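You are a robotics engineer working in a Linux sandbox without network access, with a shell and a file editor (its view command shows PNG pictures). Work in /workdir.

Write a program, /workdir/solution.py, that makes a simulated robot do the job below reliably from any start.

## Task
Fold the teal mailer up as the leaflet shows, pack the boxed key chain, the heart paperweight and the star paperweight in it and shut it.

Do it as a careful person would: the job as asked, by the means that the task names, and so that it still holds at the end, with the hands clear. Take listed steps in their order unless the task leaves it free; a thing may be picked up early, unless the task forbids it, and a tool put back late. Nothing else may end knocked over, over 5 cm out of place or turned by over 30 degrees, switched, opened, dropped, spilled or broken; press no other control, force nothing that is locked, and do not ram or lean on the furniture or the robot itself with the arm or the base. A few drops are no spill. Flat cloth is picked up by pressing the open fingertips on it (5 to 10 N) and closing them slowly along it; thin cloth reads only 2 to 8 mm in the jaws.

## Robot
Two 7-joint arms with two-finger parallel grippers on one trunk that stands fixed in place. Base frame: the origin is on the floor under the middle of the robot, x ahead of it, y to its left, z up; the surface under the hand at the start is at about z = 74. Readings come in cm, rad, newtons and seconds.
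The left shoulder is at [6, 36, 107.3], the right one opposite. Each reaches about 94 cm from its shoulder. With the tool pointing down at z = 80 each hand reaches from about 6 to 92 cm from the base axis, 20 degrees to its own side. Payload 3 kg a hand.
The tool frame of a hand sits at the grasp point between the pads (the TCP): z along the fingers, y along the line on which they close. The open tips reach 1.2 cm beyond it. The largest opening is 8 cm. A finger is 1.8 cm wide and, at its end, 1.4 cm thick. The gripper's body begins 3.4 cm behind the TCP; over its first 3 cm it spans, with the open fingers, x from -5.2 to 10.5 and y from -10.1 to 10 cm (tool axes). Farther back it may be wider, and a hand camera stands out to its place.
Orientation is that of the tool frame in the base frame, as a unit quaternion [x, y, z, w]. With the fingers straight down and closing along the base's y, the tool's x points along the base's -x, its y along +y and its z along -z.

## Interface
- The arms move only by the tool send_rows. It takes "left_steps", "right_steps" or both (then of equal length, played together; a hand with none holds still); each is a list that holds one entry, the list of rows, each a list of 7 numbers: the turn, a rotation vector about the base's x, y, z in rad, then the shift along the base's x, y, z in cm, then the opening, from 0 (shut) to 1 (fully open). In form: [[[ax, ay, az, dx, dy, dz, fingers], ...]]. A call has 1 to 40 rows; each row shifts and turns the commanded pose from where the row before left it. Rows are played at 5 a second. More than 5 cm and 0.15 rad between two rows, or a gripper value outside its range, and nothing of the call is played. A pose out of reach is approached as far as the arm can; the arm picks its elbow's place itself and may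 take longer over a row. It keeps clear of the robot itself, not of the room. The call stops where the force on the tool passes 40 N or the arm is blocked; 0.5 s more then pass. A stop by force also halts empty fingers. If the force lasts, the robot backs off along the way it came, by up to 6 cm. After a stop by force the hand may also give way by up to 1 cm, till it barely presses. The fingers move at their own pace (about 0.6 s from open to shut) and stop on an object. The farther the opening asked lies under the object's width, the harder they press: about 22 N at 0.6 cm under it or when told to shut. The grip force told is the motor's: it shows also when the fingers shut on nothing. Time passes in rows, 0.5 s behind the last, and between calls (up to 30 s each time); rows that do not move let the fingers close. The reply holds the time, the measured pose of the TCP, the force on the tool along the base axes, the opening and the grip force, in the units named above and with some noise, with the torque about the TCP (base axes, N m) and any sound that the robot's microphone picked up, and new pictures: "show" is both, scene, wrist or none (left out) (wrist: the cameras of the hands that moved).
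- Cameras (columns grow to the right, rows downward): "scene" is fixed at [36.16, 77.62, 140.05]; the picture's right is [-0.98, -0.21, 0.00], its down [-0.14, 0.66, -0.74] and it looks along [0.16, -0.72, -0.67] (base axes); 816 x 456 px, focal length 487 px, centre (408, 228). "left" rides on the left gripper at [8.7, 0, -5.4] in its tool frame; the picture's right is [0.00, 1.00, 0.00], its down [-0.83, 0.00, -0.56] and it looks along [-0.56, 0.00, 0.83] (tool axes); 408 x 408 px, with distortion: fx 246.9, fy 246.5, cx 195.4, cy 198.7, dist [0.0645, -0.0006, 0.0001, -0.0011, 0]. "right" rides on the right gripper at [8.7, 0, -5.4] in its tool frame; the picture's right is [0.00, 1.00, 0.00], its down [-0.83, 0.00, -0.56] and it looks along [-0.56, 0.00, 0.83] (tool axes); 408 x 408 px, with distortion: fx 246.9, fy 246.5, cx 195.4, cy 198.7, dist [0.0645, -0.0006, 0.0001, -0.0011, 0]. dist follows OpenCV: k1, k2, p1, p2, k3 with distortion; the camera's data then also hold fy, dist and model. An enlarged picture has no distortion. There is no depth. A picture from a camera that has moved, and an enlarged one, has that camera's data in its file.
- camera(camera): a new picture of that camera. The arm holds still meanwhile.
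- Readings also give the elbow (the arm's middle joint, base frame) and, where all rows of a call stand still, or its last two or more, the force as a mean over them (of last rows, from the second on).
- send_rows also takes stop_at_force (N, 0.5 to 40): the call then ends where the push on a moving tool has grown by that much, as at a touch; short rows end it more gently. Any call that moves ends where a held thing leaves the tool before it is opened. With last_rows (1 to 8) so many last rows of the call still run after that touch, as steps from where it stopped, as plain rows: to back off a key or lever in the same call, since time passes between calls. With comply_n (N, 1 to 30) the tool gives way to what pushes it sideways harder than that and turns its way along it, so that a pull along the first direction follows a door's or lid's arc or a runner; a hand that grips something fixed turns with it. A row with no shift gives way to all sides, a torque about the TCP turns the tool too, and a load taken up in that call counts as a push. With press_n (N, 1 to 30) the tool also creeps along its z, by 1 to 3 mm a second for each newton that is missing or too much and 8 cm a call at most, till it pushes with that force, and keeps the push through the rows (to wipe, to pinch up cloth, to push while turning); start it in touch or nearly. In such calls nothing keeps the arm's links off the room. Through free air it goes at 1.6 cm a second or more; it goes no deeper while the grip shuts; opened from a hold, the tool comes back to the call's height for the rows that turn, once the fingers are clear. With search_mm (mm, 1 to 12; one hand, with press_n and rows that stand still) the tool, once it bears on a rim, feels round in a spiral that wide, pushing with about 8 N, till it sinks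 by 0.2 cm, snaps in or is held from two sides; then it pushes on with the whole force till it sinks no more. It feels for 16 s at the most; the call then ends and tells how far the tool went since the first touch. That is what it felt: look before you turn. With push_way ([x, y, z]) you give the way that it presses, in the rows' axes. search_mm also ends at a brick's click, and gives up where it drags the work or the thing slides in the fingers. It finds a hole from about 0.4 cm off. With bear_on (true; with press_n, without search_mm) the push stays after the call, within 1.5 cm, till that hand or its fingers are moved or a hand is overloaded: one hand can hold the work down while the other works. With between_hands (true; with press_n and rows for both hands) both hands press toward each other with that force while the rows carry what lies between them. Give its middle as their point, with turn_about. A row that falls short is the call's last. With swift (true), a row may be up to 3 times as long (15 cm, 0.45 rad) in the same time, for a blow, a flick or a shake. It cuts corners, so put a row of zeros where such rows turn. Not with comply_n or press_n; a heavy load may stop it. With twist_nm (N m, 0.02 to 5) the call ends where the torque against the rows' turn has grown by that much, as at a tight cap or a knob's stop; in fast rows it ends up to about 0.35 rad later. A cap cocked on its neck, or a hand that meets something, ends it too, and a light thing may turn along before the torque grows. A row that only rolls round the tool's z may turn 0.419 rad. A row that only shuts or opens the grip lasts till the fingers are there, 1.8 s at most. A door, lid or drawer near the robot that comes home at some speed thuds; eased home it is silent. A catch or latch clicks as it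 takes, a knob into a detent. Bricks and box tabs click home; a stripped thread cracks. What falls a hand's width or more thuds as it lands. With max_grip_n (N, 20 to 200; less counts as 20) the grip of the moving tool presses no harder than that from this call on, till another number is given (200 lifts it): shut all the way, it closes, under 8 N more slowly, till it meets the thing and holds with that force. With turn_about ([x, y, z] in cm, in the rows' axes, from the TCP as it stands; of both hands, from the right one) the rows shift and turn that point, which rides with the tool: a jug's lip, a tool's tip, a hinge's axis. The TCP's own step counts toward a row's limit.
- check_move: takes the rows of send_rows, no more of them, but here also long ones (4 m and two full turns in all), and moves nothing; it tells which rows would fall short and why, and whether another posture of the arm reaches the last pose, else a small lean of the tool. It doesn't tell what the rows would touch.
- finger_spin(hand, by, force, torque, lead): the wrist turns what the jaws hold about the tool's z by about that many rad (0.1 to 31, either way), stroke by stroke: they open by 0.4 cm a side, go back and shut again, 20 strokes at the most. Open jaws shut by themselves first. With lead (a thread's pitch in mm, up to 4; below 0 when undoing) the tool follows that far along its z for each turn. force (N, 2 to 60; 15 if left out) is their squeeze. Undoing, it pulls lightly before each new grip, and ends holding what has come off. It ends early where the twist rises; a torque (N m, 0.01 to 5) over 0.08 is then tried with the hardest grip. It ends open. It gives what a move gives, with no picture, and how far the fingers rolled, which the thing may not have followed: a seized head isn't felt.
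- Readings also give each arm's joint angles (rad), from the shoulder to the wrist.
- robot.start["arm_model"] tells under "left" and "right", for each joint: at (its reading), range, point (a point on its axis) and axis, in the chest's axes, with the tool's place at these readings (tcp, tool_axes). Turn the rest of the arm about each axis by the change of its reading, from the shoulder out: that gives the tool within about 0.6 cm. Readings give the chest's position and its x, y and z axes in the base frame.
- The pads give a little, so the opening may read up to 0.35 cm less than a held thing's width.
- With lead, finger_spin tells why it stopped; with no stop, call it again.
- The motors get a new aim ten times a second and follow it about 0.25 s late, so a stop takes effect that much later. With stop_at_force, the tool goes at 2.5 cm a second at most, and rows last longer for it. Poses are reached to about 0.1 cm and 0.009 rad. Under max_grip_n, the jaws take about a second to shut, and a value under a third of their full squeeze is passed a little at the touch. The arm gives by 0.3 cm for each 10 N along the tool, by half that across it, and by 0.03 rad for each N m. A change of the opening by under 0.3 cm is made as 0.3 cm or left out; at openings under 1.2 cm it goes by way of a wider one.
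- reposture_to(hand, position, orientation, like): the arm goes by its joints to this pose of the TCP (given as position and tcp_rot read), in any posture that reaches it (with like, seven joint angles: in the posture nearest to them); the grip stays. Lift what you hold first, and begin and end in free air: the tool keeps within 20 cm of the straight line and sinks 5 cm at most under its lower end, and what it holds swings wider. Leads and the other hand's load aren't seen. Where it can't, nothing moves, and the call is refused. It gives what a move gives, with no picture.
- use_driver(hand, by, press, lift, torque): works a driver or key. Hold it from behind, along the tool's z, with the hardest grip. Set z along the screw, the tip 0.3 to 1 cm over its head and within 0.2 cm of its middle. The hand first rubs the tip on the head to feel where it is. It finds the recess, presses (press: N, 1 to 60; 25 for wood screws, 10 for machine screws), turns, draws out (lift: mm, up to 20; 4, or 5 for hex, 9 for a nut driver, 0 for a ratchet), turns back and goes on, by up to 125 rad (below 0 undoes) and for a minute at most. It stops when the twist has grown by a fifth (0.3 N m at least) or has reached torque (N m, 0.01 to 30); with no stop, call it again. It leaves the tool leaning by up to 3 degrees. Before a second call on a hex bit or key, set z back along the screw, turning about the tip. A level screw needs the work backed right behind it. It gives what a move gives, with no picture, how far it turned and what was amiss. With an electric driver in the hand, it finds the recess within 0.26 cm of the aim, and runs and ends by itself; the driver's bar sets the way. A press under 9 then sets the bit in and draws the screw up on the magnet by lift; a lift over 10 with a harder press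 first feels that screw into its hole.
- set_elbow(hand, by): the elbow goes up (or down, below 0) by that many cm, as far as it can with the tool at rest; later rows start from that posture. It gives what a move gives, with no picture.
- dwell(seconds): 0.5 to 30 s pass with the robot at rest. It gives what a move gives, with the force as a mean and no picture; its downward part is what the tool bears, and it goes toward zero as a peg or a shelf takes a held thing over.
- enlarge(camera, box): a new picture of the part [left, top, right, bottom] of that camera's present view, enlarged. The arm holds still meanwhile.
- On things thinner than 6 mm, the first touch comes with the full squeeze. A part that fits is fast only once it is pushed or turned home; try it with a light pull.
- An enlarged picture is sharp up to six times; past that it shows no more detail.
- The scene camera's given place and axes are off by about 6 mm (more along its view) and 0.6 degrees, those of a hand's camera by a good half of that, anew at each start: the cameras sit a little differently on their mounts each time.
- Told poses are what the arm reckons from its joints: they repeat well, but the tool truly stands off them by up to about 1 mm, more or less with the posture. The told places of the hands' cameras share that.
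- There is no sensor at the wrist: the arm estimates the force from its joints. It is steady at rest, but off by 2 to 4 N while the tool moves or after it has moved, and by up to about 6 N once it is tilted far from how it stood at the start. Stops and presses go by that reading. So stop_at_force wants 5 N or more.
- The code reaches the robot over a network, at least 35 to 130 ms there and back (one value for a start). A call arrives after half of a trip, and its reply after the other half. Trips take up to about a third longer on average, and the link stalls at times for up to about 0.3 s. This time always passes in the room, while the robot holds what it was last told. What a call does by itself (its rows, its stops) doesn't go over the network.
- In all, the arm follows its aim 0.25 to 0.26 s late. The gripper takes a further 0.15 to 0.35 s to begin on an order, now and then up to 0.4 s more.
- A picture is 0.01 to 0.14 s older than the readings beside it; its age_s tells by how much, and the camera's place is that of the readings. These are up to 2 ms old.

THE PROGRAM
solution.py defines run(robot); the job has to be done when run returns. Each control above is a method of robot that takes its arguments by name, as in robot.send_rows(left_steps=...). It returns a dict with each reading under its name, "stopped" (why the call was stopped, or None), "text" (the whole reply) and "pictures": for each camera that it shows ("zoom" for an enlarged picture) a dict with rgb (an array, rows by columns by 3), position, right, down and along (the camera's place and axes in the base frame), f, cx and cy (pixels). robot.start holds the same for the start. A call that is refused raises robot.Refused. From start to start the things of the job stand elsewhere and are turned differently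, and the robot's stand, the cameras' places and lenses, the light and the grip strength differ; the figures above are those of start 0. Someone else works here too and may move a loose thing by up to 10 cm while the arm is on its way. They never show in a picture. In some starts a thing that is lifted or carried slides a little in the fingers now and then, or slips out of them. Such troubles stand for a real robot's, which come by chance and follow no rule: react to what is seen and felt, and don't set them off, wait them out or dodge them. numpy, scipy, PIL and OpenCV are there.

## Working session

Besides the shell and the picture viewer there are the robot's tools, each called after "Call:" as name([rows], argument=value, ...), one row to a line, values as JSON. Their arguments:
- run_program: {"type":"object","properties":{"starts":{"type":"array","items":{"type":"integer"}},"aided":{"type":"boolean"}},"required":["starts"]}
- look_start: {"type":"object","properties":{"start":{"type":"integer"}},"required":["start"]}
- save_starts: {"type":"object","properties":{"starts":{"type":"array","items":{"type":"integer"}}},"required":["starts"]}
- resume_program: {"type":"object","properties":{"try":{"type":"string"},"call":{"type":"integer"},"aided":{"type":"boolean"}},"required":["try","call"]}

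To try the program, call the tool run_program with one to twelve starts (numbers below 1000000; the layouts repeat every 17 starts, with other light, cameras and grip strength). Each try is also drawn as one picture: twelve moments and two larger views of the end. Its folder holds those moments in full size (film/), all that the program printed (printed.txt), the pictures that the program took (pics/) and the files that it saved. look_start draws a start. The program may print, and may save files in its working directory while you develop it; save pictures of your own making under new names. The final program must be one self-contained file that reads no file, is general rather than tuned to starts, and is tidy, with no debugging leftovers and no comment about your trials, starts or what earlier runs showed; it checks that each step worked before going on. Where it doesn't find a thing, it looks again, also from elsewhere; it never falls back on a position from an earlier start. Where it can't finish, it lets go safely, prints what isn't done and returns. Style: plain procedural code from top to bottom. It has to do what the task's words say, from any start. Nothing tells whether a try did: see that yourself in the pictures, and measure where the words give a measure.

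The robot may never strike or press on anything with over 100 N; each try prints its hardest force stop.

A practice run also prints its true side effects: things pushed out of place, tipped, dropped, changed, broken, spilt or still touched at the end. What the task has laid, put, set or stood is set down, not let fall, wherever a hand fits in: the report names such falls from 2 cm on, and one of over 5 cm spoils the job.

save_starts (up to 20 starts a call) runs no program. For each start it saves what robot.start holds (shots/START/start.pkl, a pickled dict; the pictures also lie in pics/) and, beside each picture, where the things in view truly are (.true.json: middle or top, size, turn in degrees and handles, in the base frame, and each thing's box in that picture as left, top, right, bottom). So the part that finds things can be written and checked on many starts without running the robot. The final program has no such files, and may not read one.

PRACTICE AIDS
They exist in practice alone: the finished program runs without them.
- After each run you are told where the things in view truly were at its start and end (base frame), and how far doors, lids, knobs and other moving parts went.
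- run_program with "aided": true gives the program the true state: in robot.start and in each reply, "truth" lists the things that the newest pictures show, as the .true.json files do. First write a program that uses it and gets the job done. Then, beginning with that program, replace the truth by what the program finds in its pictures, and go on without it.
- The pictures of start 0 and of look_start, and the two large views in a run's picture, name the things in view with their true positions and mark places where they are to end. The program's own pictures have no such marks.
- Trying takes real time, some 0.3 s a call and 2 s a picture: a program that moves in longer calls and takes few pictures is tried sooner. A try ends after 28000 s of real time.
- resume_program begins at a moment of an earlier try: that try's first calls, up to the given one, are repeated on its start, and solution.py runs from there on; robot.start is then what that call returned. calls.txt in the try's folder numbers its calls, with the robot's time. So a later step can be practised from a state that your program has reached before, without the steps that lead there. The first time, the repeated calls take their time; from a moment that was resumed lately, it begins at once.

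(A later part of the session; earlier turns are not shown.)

```bash
cd /workdir; wc -l dev/v2/*; ls runs | tail -5
```

```text
  186 dev/v2/a_core.py
  187 dev/v2/b_see.py
    1 dev/v2/build.sh
  200 dev/v2/c_look.py
  222 dev/v2/d_walls.py
  140 dev/v2/e_sides.py
  176 dev/v2/f_lid.py
   34 dev/v2/g_run.py
   67 dev/v2/z_dev.py
 1213 total
054_start22
054_start23
054_start24
054_start27
055_start18
```

```bash
cd /workdir/dev/v2; cat a_core.py b_see.py
```

```text
"""Fold the teal mailer, pack the three things in it and shut it.

Lengths are in cm and angles in degrees. Places are given in the mailer's frame: the origin is on the table under the
middle of its base, X runs along its length, Y toward the lid and Z up. A side is -1 (left) or 1 (right), for the hands
as well as for the mailer's parts; an end is -1 (front) or 1 (back).
"""
import re
from types import SimpleNamespace

import cv2
import numpy as np
from scipy.ndimage import map_coordinates
from scipy.optimize import least_squares
from scipy.spatial.transform import Rotation

LEFT, RIGHT = -1, 1
FRONT, BACK = -1, 1
HAND = {LEFT: 'left', RIGHT: 'right'}
X, Y, Z = np.eye(3)
TABLE = 74.0
RIGHT_SHOULDER = np.array([6, -36, 107.3])
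HALF = 0.145  # half the card's thickness
GRIP_HEIGHT = 1.9  # of the grasp point over what a thing lies on
WORK_PLACE, WORK_YAW = np.array([48.0, 10.0, TABLE]), -90.0  # where both hands reach all round the mailer

job = SimpleNamespace()


class Failed(Exception):
    """A step did not work."""


class Stopped(Failed):
    """A move was stopped by a force."""


# ---------------------------------------------------------------- geometry

def vec(*parts):
    return np.array(parts, float)


def unit(v):
    return v / np.linalg.norm(v)


def sin(degrees):
    return np.sin(np.radians(degrees))


def cos(degrees):
    return np.cos(np.radians(degrees))


def wrap(degrees, period=360):
    return (degrees + period / 2) % period - period / 2


def turn(axis, degrees):
    return cv2.Rodrigues(unit(axis) * np.radians(degrees))[0]


def tool(along, camera):
    """Tool axes with the fingers pointing along one way and the camera on the given side."""
    z = unit(along)
    x = unit(camera - z * (z @ camera))
    return np.column_stack([x, np.cross(z, x), z])


def between(keys, count):
    """Evenly spaced values from key to key, without the first key."""
    keys = np.array(keys, float)
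    return [a + (b - a) * k / count for a, b in zip(keys, keys[1:]) for k in range(1, count + 1)]


# ---------------------------------------------------------------- motion

def note(reply):
    job.reading.update(reply)
    job.heard += reply['text'].count('click')
    watch(reply)  # dev
    return reply


def measured(side):
    name = HAND[side]
    return vec(*job.reading[name + '_position']), Rotation.from_quat(job.reading[name + '_tcp_rot']).as_matrix()


def width(side):
    return job.reading[HAND[side] + '_grip_width']


def aim_of(side):
    """The commanded pose of a hand in the mailer's frame."""
    place, axes, _ = job.aim[side]
    frame = turn(Z, job.yaw)
    return frame.T @ (place - job.origin), frame.T @ axes


def base_step(side, place=None, axes=None, opening=None, pace=4.0, rows=1):
    """A way of one leg, given in the base frame; pace is in cm a row, and what is left out stays as it is."""
    return [{side: (place, axes, opening, pace, rows)}]


def step(side, place=None, axes=None, opening=None, pace=4.0, rows=1):
    """A way of one leg, given in the mailer's frame."""
    frame = turn(Z, job.yaw)
    return base_step(side, None if place is None else job.origin + frame @ place,
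                     None if axes is None else frame @ axes, opening, pace, rows)


def through(leg, keys, count):
    """The way that a function of some values gives while they go from key to key."""
    return sum((leg(*values) for values in between(keys, count)), [])


def both(first, second):
    """Two ways played at the same time, leg by leg."""
    count = max(len(first), len(second))
    return [{**a, **b} for a, b in zip(first + [{}] * count, second + [{}] * count)][:count]


def change_of(old, new):
    return np.concatenate([Rotation.from_matrix(new[1] @ old[1].T).as_rotvec(), new[0] - old[0]])


def aims_of(legs):
    """The aims of both hands (place, axes and opening) after each row of a way."""
    aims = [job.aim]
    for leg in legs:
        old, change, opening, count = aims[-1], {}, {}, 1
        for side in HAND:
            *new, pace, least = leg.get(side, (None, None, None, 1, 1))
            new = [a if b is None else b for a, b in zip(old[side], new)]
            change[side], opening[side] = change_of(old[side], new), new[2]
            count = max(count, least, int(np.ceil(max(np.linalg.norm(change[side][:3]) / 0.145, np.linalg.norm(change[side][3:]) / pace))))
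        aims += [{side: (old[side][0] + change[side][3:] * part, cv2.Rodrigues(change[side][:3] * part)[0] @ old[side][1], opening[side])
                  for side in HAND} for part in np.arange(1, count + 1) / count]
    return aims[1:]


def move(legs, **options):
    """Play a way; it fails where a force stops it or a hand falls short. Card that snaps out of a pinch does not end it."""
    sides, aims = {side for leg in legs for side in leg}, aims_of(legs)
    while aims:
        call = [job.aim] + aims[:int(np.ceil(len(aims) / np.ceil(len(aims) / 40)))]
        steps = {HAND[side] + '_steps': [[[*map(float, change_of(old[side], new[side])), float(np.clip(new[side][2] / 8, 0, 1))]
                                          for old, new in zip(call, call[1:])]] for side in sides}
        stop = note(job.robot.send_rows(**steps, **options))['stopped']
        done = int(re.search(r'row (\d+)|$', stop or '').group(1) or len(call) - 1)
        job.aim = {side: (*measured(side), call[done][side][2]) for side in HAND} if stop else call[-1]
        if stop and 'left the tool' not in stop:
            raise Stopped(stop.split('(the')[0])
        if stop:
            return move([{side: (*aim[side], 4.0, 1) for side in HAND} for aim in aims[done - 1:]], **options)
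        aims = aims[done:]
    for side in sides:
        if np.linalg.norm(measured(side)[0] - job.aim[side][0]) > 1.7:
            job.aim = {**job.aim, side: (*measured(side), job.aim[side][2])}
            raise Failed('the %s hand fell short of its aim' % HAND[side])


def need(condition, complaint):
    if not condition:
        raise Failed(complaint)


def lower(leg, force=10):
    """Lower a thing till it is there or bears on something."""
    try:
        move(leg, stop_at_force=force)
    except Stopped:
        pass


def back_off(side):
    """Set down what is carried, let go, and draw the hand back along its fingers and up."""
    job.holders.discard(side)
    place, axes = measured(side)
    if width(side) > max(3, job.aim[side][2] + 0.8):
        lower(base_step(side, vec(*place[:2], TABLE + GRIP_HEIGHT), axes, pace=0.5))
        place, axes = measured(side)
    clear = place - axes[:, 2] * 5
    move(base_step(side, place + Z * 0.2, axes, min(8, width(side) + 2), rows=3))
    move(base_step(side, clear, pace=1.5) + base_step(side, clear + Z * max(0, TABLE + 17 - clear[2])))


# ---------------------------------------------------------------- seeing the mailer

def outline(corners, side=1, end=1):
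    """Points about 0.8 cm apart round a polygon, mirrored to the given side and end."""
    corners = np.array(corners + corners[:1], float) * (side, end)
    points = [a + (b - a) * part for a, b in zip(corners, corners[1:])
              for part in np.linspace(0, 1, 1 + int(np.linalg.norm(b - a) / 0.8), endpoint=False)]
    return np.column_stack([points, np.zeros(len(points))])


def symmetric(half):
    return half + [(-x, y) for x, y in half[::-1]]


def net():
    """The panels of the blank as it lies flat: parent, a point on the crease, the crease's axis and the outline."""
    ear = [(9.5, 13.35), (12.9, 13), (15.25, 11.65), (15.25, 6.9), (14.8, 6.4), (9.5, 6.4)]
    wing = [(8.68, 13.75), (9.5, 13.8), (11, 14.5), (12.2, 15.3), (13.5, 16.7), (15.05, 18.8), (15.05, 22.45), (8.68, 24.7)]
    notch = [(9.6, -6.15), (9.6, -13.5), (1.1, -13.5), (0.7, -12.7), (0.1, -12.4)]
    panels = {'base': (None, 0 * X, X, outline(symmetric([(9.82, -6.15), (9.82, 6.15)]))),
              'front': ('base', -6.15 * Y, -X, outline(symmetric(notch))),
              'back': ('base', 6.15 * Y, X, outline(symmetric([(9.6, 6.15), (9.6, 13.44)]))),
              'lid': ('back', 13.44 * Y, X, outline(symmetric([(8.68, 13.44), (8.68, 25.4)]))),
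              'tuck': ('lid', 25.4 * Y, X, outline(symmetric([(8.2, 25.4), (8.2, 30.05), (7.6, 31.45), (6.2, 32.05)])))}
    for side in HAND:
        for name, parent, crease, corners, end in (
                ('front ear', 'front', 9.5, ear, FRONT), ('back ear', 'back', 9.5, ear, BACK), ('wing', 'lid', 8.68, wing, 1),
                ('outer', 'base', 9.82, [(9.82, -6.28), (17.15, -6.28), (17.15, 6.28), (9.82, 6.28)], 1),
                ('top', ('outer', side), 17.15, [(17.15, -5.95), (17.8, -5.95), (17.8, 5.95), (17.15, 5.95)], 1),
                ('inner', ('top', side), 17.8, [(17.8, -5.85), (24.9, -5.55), (24.9, 5.55), (17.8, 5.85)], 1)):
            panels[name, side] = (parent, side * crease * X, -side * Y, outline(corners, side, end))
    return panels


PANELS = net()


def faces(origin, yaw, angle, eye):
    """For each panel, the outline of the face that is turned to the eye, in the base frame."""
    frames, outlines = {None: (turn(Z, yaw), origin + HALF * Z)}, []
    for name, (parent, crease, axis, points) in PANELS.items():
        axes, shift = frames[parent]
        folded = axes @ turn(axis, angle[name])
        frames[name] = folded, shift + (axes - folded) @ crease
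        points = points @ folded.T + frames[name][1]
        outlines.append(points + folded[:, 2] * HALF * np.sign((eye - points[0]) @ folded[:, 2]))
    return outlines


def pixels(view, points, error=None):
    """Where points of the base frame lie in a picture; error is the turn and shift of the camera on its mount."""
    error = job.camera_error[view.side] if error is None else error
    x, y, z = ((points - view.eye) @ view.axes @ cv2.Rodrigues(error[:3] / 50)[0] + error[3:]).T
    x, y = np.clip(x / np.maximum(z, 1), -2.5, 2.5), np.clip(y / np.maximum(z, 1), -2.5, 2.5)
    k1, k2, p1, p2, k3 = view.distortion
    r = x * x + y * y
    scale = 1 + r * (k1 + r * (k2 + r * k3))
    x, y = x * scale + 2 * p1 * x * y + p2 * (r + 2 * x * x), y * scale + p1 * (r + 2 * y * y) + 2 * p2 * x * y
    return np.column_stack([x, y]) * view.focal + view.centre


def painted(shape, polygons):
    mask = np.zeros(shape, np.uint8)
    for polygon in polygons:
        cv2.fillPoly(mask, [np.round(polygon * 16).astype(np.int32)], 1, shift=4)
    return mask


def sample(image, points, outside=0):
    return map_coordinates(image, points.T[::-1], order=1, cval=outside)


def hands_in(view):
    """The part of a picture that the hands may cover."""
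    polygons = []
    for side in HAND:
        place, axes = measured(side)
        pad = width(side) / 2
        blocks = [((-1.2, 1.2), (way * (pad - 0.3), way * (pad + thick)), length)
                  for way in (-1, 1) for thick, length in ((1.7, (-1, 1.5)), (3, (-3.4, -1)))]
        if side != view.side:
            blocks += [((-3.5, 3.5), (-10.5, 10.5), (-10, -3.2)), ((-5.5, 10.8), (-2.6, 2.6), (-10, -4.2)),
                       ((-5, 5), (-5, 5), (-28, -10))]
        for block in blocks:
            corners = place + np.stack(np.meshgrid(*block), -1).reshape(-1, 3) @ axes.T
            if ((corners - view.eye) @ view.axes[:, 2]).max() > 1:
                polygons.append(cv2.convexHull(pixels(view, corners).astype(np.float32))[:, 0])
    return painted(view.teal.shape, polygons) > 0


def take_picture(side):
    picture = note(job.robot.camera(camera=HAND[side]))['pictures'][HAND[side]]
    view = SimpleNamespace(side=side, eye=vec(*picture['position']), distortion=picture['dist'],
                           axes=np.column_stack([picture[name] for name in ('right', 'down', 'along')]),
                           focal=vec(picture['f'], picture['fy']), centre=vec(picture['cx'], picture['cy']))
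    view.rgb = cv2.GaussianBlur(picture['rgb'].astype(np.float32), (0, 0), 0.7)
    red, green, blue = np.moveaxis(view.rgb, -1, 0)
    teal = ((green - red > 0.2 * (green + red) + 2) & (green > 0.7 * blue)).astype(np.uint8)
    view.teal = cv2.morphologyEx(teal, cv2.MORPH_CLOSE, np.ones((3, 3)))
    inside, outside = (cv2.distanceTransform(mask, cv2.DIST_L2, cv2.DIST_MASK_PRECISE) for mask in (view.teal, 1 - view.teal))
    view.off_edge = np.where(view.teal, 0.5 - inside, outside - 0.5)
    view.seen = (~hands_in(view) | (view.off_edge < -3)).astype(np.float32)
    view.vote = view.seen * (2.0 * view.teal - 1)
    keep_view(view, picture)  # dev
    return view


def from_above(view, image, height, cell):
    """A picture redrawn as a map of the level at that height; a cell's column and row give its x and y."""
    x, y = np.meshgrid(np.arange(0, 100, cell), np.arange(-70, 70, cell))
    where = pixels(view, np.column_stack([x.ravel(), y.ravel(), np.full(x.size, TABLE + height)]))
    return cv2.remap(image, where.reshape(*x.shape, 2).astype(np.float32), None, cv2.INTER_LINEAR)


def search_mailer(view, radius):
    """Try the mailer, folded as far as it is, at every turn and every place within the radius; tells how well the best one fits."""
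    votes = from_above(view, view.vote, 0, 1)
    near = cv2.circle(np.zeros(votes.shape), (int(job.origin[0]), int(job.origin[1]) + 70), radius, 1, -1)
    for _ in range(2):
        best, origin = -np.inf, job.origin
        for yaw in range(-180, 180, 4):
            rays = [face - view.eye for face in faces(origin, yaw, job.angle, view.eye)]
            shape = painted((91, 91), [(view.eye - origin + ray * (TABLE - view.eye[2]) / ray[:, 2:])[:, :2] + 45 for ray in rays])
            match = near * cv2.filter2D(votes, -1, shape / np.float32(shape.sum()), borderType=cv2.BORDER_CONSTANT)
            if match.max() > best:
                best, (row, column) = match.max(), np.unravel_index(match.argmax(), match.shape)
                job.origin, job.yaw = vec(column, row - 70, TABLE), yaw
    return best


def scan_crease(view, name):
    """Try a crease at all its angles; one that covers clearly more teal than the expected one is taken. Tells whether there was one."""
    def cover(angle):
        outlines = faces(job.origin, job.yaw, {**job.angle, name: angle}, view.eye)
        return (painted(view.teal.shape, [pixels(view, points) for points in outlines]) * view.vote).sum()

    best = max(range(-70, 111, 10), key=cover)
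    square_cm = (view.focal[0] / np.linalg.norm(view.eye - job.origin)) ** 2
    gain = (cover(best) - cover(job.angle[name])) / square_cm  # dev
    if gain > 2: print('    scan', name, best, 'gain %.1f' % gain)  # dev
    better = cover(best) - cover(job.angle[name]) > 5 * square_cm
    if better:
        job.angle[name] = best
    return better


def rim_points(view, outlines):
    """Tells for each point of the outlines whether it is in sight and on the mailer's silhouette."""
    polygons = [pixels(view, points) for points in outlines]
    mask, on_rim = painted(view.teal.shape, polygons).astype(np.float32), []
    for polygon in polygons:
        along = np.roll(polygon, -1, 0) - np.roll(polygon, 1, 0)
        across = 3 * along[:, ::-1] * (1, -1) / (np.linalg.norm(along, axis=1, keepdims=True) + 1e-6)
        free = np.minimum(sample(mask, polygon + across, 1), sample(mask, polygon - across, 1)) == 0
        on_rim.append(free & (sample(view.seen, polygon + across) + sample(view.seen, polygon - across) > 1.9))
    return np.concatenate(on_rim)


def fit_mailer(views, creases=(), calibrate=False):
    """Fit the mailer's place, its turn and the given creases to the teal silhouettes; tells how much of the rim then fits."""
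    expected = vec(*job.origin[:2], job.yaw, *(job.angle[name] for name in creases), *job.camera_error[LEFT], *job.camera_error[RIGHT])
    count = len(expected) if calibrate else 3 + len(creases)
    spread = vec(3, 3, 8, *[15] * len(creases), *[1.5] * 12)[:count]

    def adopt(values):
        values = np.concatenate([values, expected[count:]])
        job.origin, job.yaw = vec(*values[:2], TABLE), values[2]
        job.angle.update(zip(creases, values[3:]))
        job.camera_error = {LEFT: values[-12:-6], RIGHT: values[-6:]}

    def outlines(view):
        return faces(job.origin, job.yaw, job.angle, view.eye)

    def misses(values):
        adopt(values)
        gaps = [sample(view.off_edge, pixels(view, np.vstack(outlines(view))[rim]), 9) for view, rim in zip(views, rims)]
        gaps = np.concatenate(gaps)
        return np.concatenate([np.sign(gaps) * scale * np.sqrt(np.log1p((gaps / scale) ** 2)), (values - expected[:count]) / spread])

    values = expected[:count]
    for scale in (8, 4, 2, 1):
        rims = [rim_points(view, outlines(view)) for view in views]
        values = least_squares(misses, values, x_scale=spread, max_nfev=12).x
        gaps = misses(values)[:-count]
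    return np.mean(np.abs(gaps) < 1.4) if len(gaps) > 40 else 0
```

```bash
cd /workdir/dev/v2; cat c_look.py d_walls.py
```

```text
def aside(side):
    return base_step(side, vec(42, 10 - side * 48, TABLE + 34), tool(-Z, -X), 8)


def blank_middle():
    return job.origin + turn(Z, job.yaw) @ (9 * Y)


def find_mailer(radius=30):
    """Look for the mailer from high above, and from other places if it is not seen."""
    origin = job.origin
    for x, y in ((40, 12), (46, 28), (46, -6)):
        move(base_step(LEFT, vec(x, y, TABLE + 44), tool(-Z, -X), 8))
        view, job.origin = take_picture(LEFT), origin
        if search_mailer(view, radius) > 0.3 and fit_mailer([view]) > 0.3:
            seen(1, ())  # dev
            return view
    job.origin = origin
    raise Failed('the mailer was not found')


def survey():
    """Find the flat blank and, from several views of it, how the hands' cameras sit on their mounts."""
    move(aside(RIGHT))
    views = [find_mailer(45)]
    middle = blank_middle()
    for side, bearing, height in ((LEFT, 100, 30), (LEFT, 230, 14), (RIGHT, 180, 36), (RIGHT, 265, 26), (RIGHT, 215, 12)):
        way = vec(cos(bearing), sin(bearing), 0)
        move((aside(LEFT) if side != views[-1].side else []) + base_step(side, middle + way * 11 + Z * height, tool(-Z, way)))
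        views.append(take_picture(side))
    need(fit_mailer(views, calibrate=True) > 0.85, 'the views of the blank do not agree')
    job.blank_place = vec(np.clip(middle[0] - 9, 41, WORK_PLACE[0]), *WORK_PLACE[1:])
    job.parking_x = np.clip(middle[0] - 10, 44, 50)
    tell('survey', 0)


def hover(side):
    return step(side, vec(side * 18, -3, 17), turn(Y, side * 15) @ tool(-Z, -Y))


def lookout(side, out=15, front=2):
    """The hand's camera over a front corner of the mailer."""
    toward = unit(vec(-side * out, 26 - front, 0))
    return step(side, vec(side * out, -front, 27), tool(0.27 * toward - Z, -toward), 8)


def measure(side, *creases):
    """Take a picture and fit the mailer to it. A held mailer can only have slid along the wall that is pinched."""
    origin, yaw = job.origin, job.yaw
    view = take_picture(side)
    quality = fit_mailer([view], creases)
    if any([scan_crease(view, name) for name in creases]):
        quality = fit_mailer([view], creases)
    seen(quality, creases)  # dev
    shift, turned = turn(Z, -yaw) @ (job.origin - origin), job.yaw - yaw
    if job.holders:
        job.origin, job.yaw = origin + turn(Z, yaw) @ X * shift[0], yaw
    need(quality > 0.5, 'the mailer is not as expected')
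    need(not job.holders or abs(shift[1]) < 1.5 and abs(turned) < 6, 'the mailer has slipped in the hand that holds it')
    return view


def look(side, *creases, out=15):
    move(lookout(side, out))
    return measure(side, *creases)


def retry(action, hands, *creases, tries=3):
    """Do a step. Where it fails, the hands that work back off, the other one takes up its hold again,
    and after a new look at the given creases the step starts anew."""
    for _ in range(tries - 1):
        holds = {side: job.aim[side] for side in HAND if side not in hands}
        try:
            return action()
        except Failed as failure:
            print('Trying again, as %s.' % failure); tell('RETRY')
            for side in hands:
                back_off(side)
            for side, aim in holds.items():
                move(base_step(side, *aim, pace=0.5))
            if creases:
                look(hands[0], *creases)
    return action()


# ---------------------------------------------------------------- the things to pack

# the outline about its middle, with the jaws along y; the turn after which that grip repeats; the width in the jaws
THINGS = {'boxed key chain': (symmetric([(4.1, -2.7), (4.1, 2.7)]), 180, 5.1),
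          'heart paperweight': (symmetric([(0.1, -2.55), (1, -1.9), (2, -0.9), (2.5, 0.1), (2.55, 0.9), (2.2, 1.5), (1.2, 1.9), (0.1, 1.5)]), 180, 4.25),
          'star paperweight': ([(radius * sin(36 * k), radius * cos(36 * k)) for k, radius in enumerate([2.7, 1.6] * 5)], 36, 4.25)}
THING_HEIGHT, CELL = 1.5, 0.2


def find_things(view):
    """The middle and turn of each thing that is wholly in a picture. The tops of all three are bluer than the wood."""
    red, green, blue = np.moveaxis(np.log(view.rgb + 8), -1, 0)
    blueness, redness = blue - 0.77 * green - 0.23 * red, red - green
    clear = (view.seen > 0) & (view.off_edge > 1.5)
    wood = clear & (np.abs(blueness - np.percentile(blueness[clear], 25)) < 0.06)
    odd = (blueness - np.median(blueness[wood]) > 0.085) & clear
    odd, seen, redness = (from_above(view, image.astype(np.float32), THING_HEIGHT, CELL)
                          for image in (odd, view.seen, redness - np.median(redness[wood])))
    odd = cv2.morphologyEx((odd > 0.5).astype(np.uint8), cv2.MORPH_OPEN, np.ones((3, 3)))
    seen, found = cv2.erode(seen, np.ones((3, 3))), {}
    for contour in cv2.findContours(odd, cv2.RETR_EXTERNAL, cv2.CHAIN_APPROX_NONE)[0]:
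        moments, rim = cv2.moments(contour), contour[:, 0]
        area = moments['m00'] * CELL ** 2
        if not 6 < area < 60 or sample(seen, rim).mean() < 0.9:
            continue
        centre = vec(moments['m10'], moments['m01']) / moments['m00']
        middle = vec(*(centre * CELL - (0, 70)), TABLE)
        if np.linalg.norm((middle - view.eye)[:2]) > 1.25 * (view.eye[2] - TABLE):
            continue
        name = list(THINGS)[0 if area > 29 else 1 if cv2.getRectSubPix(redness, (7, 7), tuple(centre)).mean() > -0.12 else 2]
        blob = painted((71, 71), [rim - centre + 35])
        for yaw in range(0, 360, 3):
            shape = painted((71, 71), [np.array(THINGS[name][0]) @ turn(Z, yaw)[:2, :2].T / CELL + 35])
            match = (shape & blob).sum() / (shape | blob).sum()
            if match > found.get(name, (0.72,))[0]:
                found[name] = match, middle, yaw
    things_seen(found)  # dev
    return {name: pose for name, (_, *pose) in found.items()}


def over_things(place, height):
    """The right hand's camera over a place of the table."""
    return base_step(RIGHT, vec(max(place[0] - 1, 38), place[1], TABLE + height), tool(-Z - 0.3 * X, -X), 8)


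def reach_down(place, yaw, opening=None, pace=4.0):
    """The right hand points down at a place. Close to the shoulder it leans, as the elbow bends no further."""
    wrist = place + Z * 21 - RIGHT_SHOULDER
    lack = np.sqrt(max(22.5 ** 2 - wrist[2] ** 2, 0)) + 8.8 - np.linalg.norm(wrist[:2])
    lean = turn(np.cross(Z, wrist), 2.8 * max(lack, 0))
    return base_step(RIGHT, place, lean @ turn(Z, yaw) @ tool(-Z, -X), opening, pace)


def seek(name):
    """Look for a thing where it was last seen, then over the rest of the table."""
    last = [(job.things[name][0], 22)] if name in job.things else []
    for place, height in last + [(vec(44, -22), 36), (vec(50, -48), 32), (vec(62, -16), 34), (vec(40, 0), 36), (vec(58, 4), 36)]:
        move(over_things(place, height))
        found = find_things(take_picture(RIGHT))
        job.things.update(found)
        if name in found:
            return found[name]
    raise Failed('the %s was not found' % name)


def holds(name):
    return abs(width(RIGHT) - THINGS[name][2]) < 0.5


def pick(name):
    """Go over the thing, take a last look from close by, grip it and lift it a little."""
    _, period, size = THINGS[name]
    middle, yaw = job.things[name]
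    yaw = wrap(yaw, period)
    move(reach_down(middle + Z * 9, yaw, 8))
    found = find_things(take_picture(RIGHT))
    job.things.update(found)
    need(name in found and np.linalg.norm(found[name][0] - middle) < 4, 'the %s is not where it was' % name)
    middle, yaw = found[name][0], yaw + wrap(found[name][1] - yaw, period)
    move(reach_down(middle + Z * 3.6, yaw, size + 2.6, 2))
    move(reach_down(middle + Z * GRIP_HEIGHT, yaw, pace=0.5), stop_at_force=12)
    move(base_step(RIGHT, opening=size - 2, rows=5)); tell('gripped', 0)
    need(holds(name), 'the %s is not in the jaws' % name)
    move(reach_down(middle + Z * 4.4, yaw, pace=1.5))


def set_down(name, spot):
    """Carry the thing in the right hand low over the table to a spot and set it down."""
    move(reach_down(spot + Z * 4.4, 0))
    held = holds(name); tell('carried', 0)
    lower(reach_down(spot + Z * (GRIP_HEIGHT + 0.05), 0, pace=0.5))
    move(base_step(RIGHT, opening=width(RIGHT) + 2, rows=4) + reach_down(spot + Z * 9, 0))
    need(held, 'the %s has slipped from the jaws' % name)
    job.things[name] = spot, 0


def park(name):
    """Put a thing on a free spot out of the way of the folding, unless it lies there already."""
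    if seek(name)[0][1] < -33:
        return
    pick(name)
    others = [middle for other, (middle, _) in job.things.items() if other != name]
    spots = [vec(job.parking_x + x, y, TABLE) for x in (0, 10) for y in (-36, -46, -56)]
    set_down(name, next(spot for spot in spots if all(np.linalg.norm(spot - other) > 9 for other in others)))


def clear_table():
    for name in THINGS:
        if name not in job.things:
            seek(name)
    for name in sorted(THINGS, key=lambda name: job.things[name][0][1]):
        retry(lambda: park(name), [RIGHT], tries=5)
    move(aside(RIGHT)); tell('cleared', 0)


# ---------------------------------------------------------------- turning the blank

def lid_frame(wall, lid):
    """A point on the lid's crease and the lid's axes: across it, along it and its inner normal."""
    return vec(0, 6.15 + 7.29 * cos(wall), HALF + 7.29 * sin(wall)), turn(X, wall + lid)


def push_round(change, gap):
    """Push an edge of a side wall with the shut fingertips, which turns the flat blank about a point beyond its middle."""
    def pivot(side):
        return vec(-side * 11.5, 6.3, 0)

    def swung(point, side, angle):
        return pivot(side) + turn(Z, angle) @ (point - pivot(side))

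    def edge(side, off=0):
        return vec(side * 19.5, -side * np.sign(change) * (7.7 + off), 1.2 + gap)

    def drawback(side):
        """How far the blank's middle ends from its place, and how far the finger strays from the table's free part."""
        middle, *finger = (job.origin + turn(Z, job.yaw) @ point - job.blank_place
                           for point in (swung(9 * Y, side, change), edge(side), swung(edge(side), side, change)))
        return np.linalg.norm(middle - 7 * X) + sum(3 * max(0, abs(x - 10) - 18) for x, _, _ in finger)

    side = min(HAND, key=drawback)
    touch, ready = edge(side), edge(side, 1.6)
    move(step(LEFT, ready + Z * 5, opening=0) + step(LEFT, ready + Z * 1.2, pace=1.5) + step(LEFT, ready + Z * 0.5, pace=0.3))
    for place, pace in [(ready, 0.15)] + [(swung(touch, side, angle), 0.8) for angle in np.linspace(0, change, 6)]:
        sag = job.aim[LEFT][0][2] - measured(LEFT)[0][2]
        move(step(LEFT, place + Z * sag, pace=pace))
    move(step(LEFT, swung(ready, side, change) + Z * 0.5, pace=1) + step(LEFT, swung(ready, side, change) + Z * 5)); tell('pushed')


def turn_blank():
    """Turn the blank till its lid points about away from the robot. The fingertips have to pass just over the table."""
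    gap = 0.16
    find_mailer()
    for _ in range(12):
        yaw, change = job.yaw, np.clip(wrap(WORK_YAW - job.yaw), -40, 40)
        if abs(change) < 22:
            return
        try:
            push_round(change, gap)
        except Stopped:
            tell('push stopped')
            back_off(LEFT)
            gap, yaw = gap + 0.05, yaw + 180
        find_mailer()
        if abs(wrap(job.yaw - yaw)) < 8:
            gap -= 0.05
    raise Failed('the blank could not be turned')


def wing_pinch(wall, lid, wing, along=7.2, reach=6.07):
    """The pose of a pinch on the left wing, so far along the lid and out from the wing's crease."""
    origin, axes = lid_frame(wall, lid)
    out = axes @ vec(-cos(wing), 0, sin(wing))
    return origin + axes @ vec(-8.68, along, 0) + out * reach, tool(-out, -axes[:, 1])


def prise_wing():
    """Squeeze the left wing against a fingertip that stands on the lid, and tilt the hand: the crease takes a set."""
    gap, axes = 5.77, turn(Y, -1.6) @ tool(-Z, -Y)
    touch = vec(gap / 2 - 14.85, 20.6, HALF + 1.185)
    pressed = touch - Z * 0.65
    move(step(LEFT, touch + Z * 3, axes, gap + 1.4) + step(LEFT, touch + Z * 0.7, pace=1.5) + step(LEFT, touch, pace=0.25, rows=4))
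    move(step(LEFT, opening=gap, rows=2))
    move(step(LEFT, pressed, pace=0.3))
    move(step(LEFT, opening=gap - 0.42, rows=2))
    pivot = pressed + turn(Y, -1.6) @ vec(width(LEFT) / 2 + 1.4, 0, -1.2)

    def tilted(angle, lift=0):
        place = pivot + turn(Y, angle) @ (pressed - pivot) + Z * (lift - 0.15 * min(1, angle / 10))
        return step(LEFT, place, turn(Y, angle) @ axes, pace=0.3 if lift else 4)

    move(through(tilted, [[0], [35]], 12) + step(LEFT, rows=3) + tilted(35, 0.85))
    move(step(LEFT, opening=gap + 1.5, rows=3) + step(LEFT, aim_of(LEFT)[0] + Z * 4, pace=1.5))


def hook_wing():
    """Slip a finger under the raised wing and pinch it. The blank may ride up on the finger, so it is then set down."""
    angle = job.angle['wing', LEFT]
    edge = vec(-8.68 - 6.37 * cos(angle), 20.6, 6.37 * sin(angle))
    place, axes = wing_pinch(0, 0, 57)
    along, under = -axes[:, 2], vec(-sin(57), 0, -cos(57))
    depth = min(1.5, (edge[2] - 0.2 - 1.4 * cos(57)) / sin(57))
    ready = edge + along * (1.2 - depth) - under * 1.35
    move(step(LEFT, ready + vec(-3, 0, 4), axes, 3) + step(LEFT, ready - X * 1.5, pace=1.5) + step(LEFT, ready, pace=0.8, rows=3))
    move(step(LEFT, ready - under * 0.6, opening=0, rows=4) + step(LEFT, place, pace=0.7) + step(LEFT, *wing_pinch(0, 0, 86, reach=6.6), rows=5)); tell('hook')
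    need(width(LEFT) > 0.12, 'the wing is not in the jaws')
    lower(step(LEFT, wing_pinch(0, 0, 86, reach=4)[0], pace=0.15), 7)
    job.reach = measured(LEFT)[0][2] - TABLE - HALF + 0.1; tell('reach %.2f' % job.reach)
    move(step(LEFT, *wing_pinch(0, 0, 65, reach=job.reach), rows=4))
    job.angle['wing', LEFT] = 65


def drag(hand, origin):
    """The hand that pinches the mailer brings it square before the robot, turning it about the blank's middle."""
    place, axes = aim_of(hand)
    start, goal = job.origin + turn(Z, job.yaw) @ (9 * Y), origin + turn(Z, WORK_YAW) @ (9 * Y)
    change = wrap(WORK_YAW - job.yaw)

    def leg(part):
        frame = turn(Z, job.yaw + change * part)
        return base_step(hand, start + (goal - start) * part + frame @ (place - 9 * Y), frame @ axes, pace=2.5)

    move(through(leg, [[0], [1]], 4))
    job.origin, job.yaw = origin, WORK_YAW


def take_wing():
    """Get the left wing in the left hand and drag the blank to its place by it."""
    wing = 'wing', LEFT
    turn_blank()
    for _ in range(5):
        move(step(LEFT, vec(-12, 20, 17), tool(-Z, -Y), 8))
        measure(LEFT, wing)
        if job.angle[wing] > 18:
            break
        prise_wing(); tell('prise')
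        job.angle[wing] = job.angle[wing] / 2 + 14
    need(job.angle[wing] > 12, 'the wing does not stay raised')
    hook_wing()
    drag(LEFT, job.blank_place); tell('drag')
    look(RIGHT)


# ---------------------------------------------------------------- the front and back wall

def front_pinch(angle):
    out = vec(0, -cos(angle), sin(angle))
    return vec(-2.8, -6.15, HALF) + out * 6.5, tool(-out - X * 0.25 * (angle - 52) / 70, X)


def take_front():
    """The hand on the wing lifts the blank, so that the other one gets a finger under the front wall."""
    place, axes = aim_of(LEFT)
    along, under = vec(0, -cos(52), sin(52)), vec(0, -sin(52), -cos(52))
    ready = vec(-2.8, -13.5, 3.6) - along - under * 1.9
    move(both(step(LEFT, place + Z * 3.4, turn(X, -5) @ axes, pace=1), step(RIGHT, ready + vec(0, -3.5, 5), front_pinch(52)[1], 4)))
    move(step(RIGHT, ready - Y * 3, pace=2) + step(RIGHT, ready, pace=1) + step(LEFT, place, axes, pace=1)); tell('lowered')
    move(step(RIGHT, ready - under * 0.5 + Y * 0.7, opening=0, rows=4) + step(RIGHT, *front_pinch(52), pace=0.7)); tell('pinched')
    need(width(RIGHT) > 0.12, 'the front wall is not in the jaws')


def crease_front():
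    """Turn the front wall over, then press it almost flat on the base for a while, so that it stands by itself."""
    def press(angle, lean=0):
        edge = vec(-2.8, -6.15, HALF) + turn(X, -angle) @ vec(0, -5.5, -HALF)
        return step(RIGHT, edge + turn(X, -lean) @ vec(0, 1.5, 1.38), turn(X, -lean) @ tool(-Z - X * 0.25, X), 3, pace=1)

    move(through(lambda angle: step(RIGHT, *front_pinch(angle)), [[52], [122]], 8))
    move(press(122, 32) + step(RIGHT, rows=2) + through(press, [(122, 32), (140, 0)], 5))
    for angle in (146, 152, 157, 162, 166):
        move(press(angle))
    move(step(RIGHT, rows=30)); tell('held')
    move(through(press, [[166], [88]], 8) + step(RIGHT, vec(0, -5, 12)))
    job.angle.update({'front': 90, ('front ear', LEFT): -32, ('front ear', RIGHT): -32})
    look(RIGHT)


def hold_front(side, wall=88.5, out=6.4):
    """Pinch the front wall, out cm from its middle, and press the mailer on the table."""
    def pinch():
        place = vec(side * out, -6.15 - 6.3 * cos(wall), 6.5)
        axes = turn(X, 90 - wall) @ turn(Y, side * (16.4 + 1.5 * out)) @ tool(-Z, side * X)
        move(step(side, place + vec(side * 2, 0, 6), axes, 5) + step(side, place, pace=2) + step(side, opening=0, rows=4)
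             + step(side, place - Z * 0.45, pace=0.25)); tell('holds')
        need(0.12 < width(side) < 0.5, 'the front wall is not in the jaws')

    retry(pinch, [side], 'front')
    job.angle['front'] = wall
    job.holders.add(side)


def release_front(side):
    place = aim_of(side)[0] + Z * 0.45
    job.holders.discard(side)
    move(step(side, place, pace=0.25) + step(side, opening=3, rows=4) + step(side, place + vec(side * 1.5, 0, 6)) + hover(side))


def bring_to_work_place():
    """The right hand drags the mailer by the middle of its front wall."""
    move(step(RIGHT, aim_of(RIGHT)[0] + Z * 0.45, pace=0.3))
    drag(RIGHT, WORK_PLACE)
    job.holders.discard(RIGHT)
    move(step(RIGHT, opening=3, rows=4) + step(RIGHT, aim_of(RIGHT)[0] + Z * 4))


def fold_back():
    """Raise the back wall by the wing and bend it well over, so that it stays up, while the lid stays behind.

    A pinch bears little twist, so the lid's crease is broken by a push from behind the lid's plane, with the wing bent back.
    """
    def leg(wall, lid, wing, pull=0, twist=0):
        place, axes = wing_pinch(wall, lid, wing, along + pull, job.reach)
        return step(LEFT, place, turn(X, -twist) @ axes, pace=1.8)

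    along = aim_of(LEFT)[0][1] - 13.44
    move(through(leg, [(0, 0, 65, 0, 0), (35, 0, 50, 0.2, 0), (60, 0, 25, 0.2, 0), (84, 0, 0, 0.2, 0), (76, 0, -30, 0.2, 4)], 5)); tell('76')
    move(through(leg, [(76, 0, -30, 0.2, 4), (86, -22, -30, 0, 4), (100, -45, -15, 0, 2)], 5)); tell('100')
    move(through(leg, [(100, -45, -15), (118, -75, 20), (139, -100, 32)], 5) + step(LEFT, rows=20)); tell('138')
    need(0.12 < width(LEFT) < 0.8, 'the wing has slipped in the jaws')
    move(through(leg, [(139, -100, 32), (110, -76, 50), (90, -58, 58), (78, -45, 33)], 5))
    place, axes = aim_of(LEFT)
    move(step(LEFT, opening=4, rows=3) + step(LEFT, place - axes[:, 2] * 5) + hover(LEFT)); tell('free')
    job.angle.update({'back': 62, 'lid': -47, ('wing', LEFT): 15})


def raise_walls():
    retry(take_wing, [LEFT, RIGHT], tries=4)
    retry(take_front, [RIGHT], 'front')
    crease_front()
    hold_front(RIGHT, 87, -3)
    fold_back()
    look(LEFT, 'back', 'lid', ('wing', LEFT), out=23)
    need(job.angle['back'] > 50, 'the back wall does not stay up')
    bring_to_work_place()
    hold_front(RIGHT, 87)
    look(LEFT, 'back', 'lid', out=18)
```

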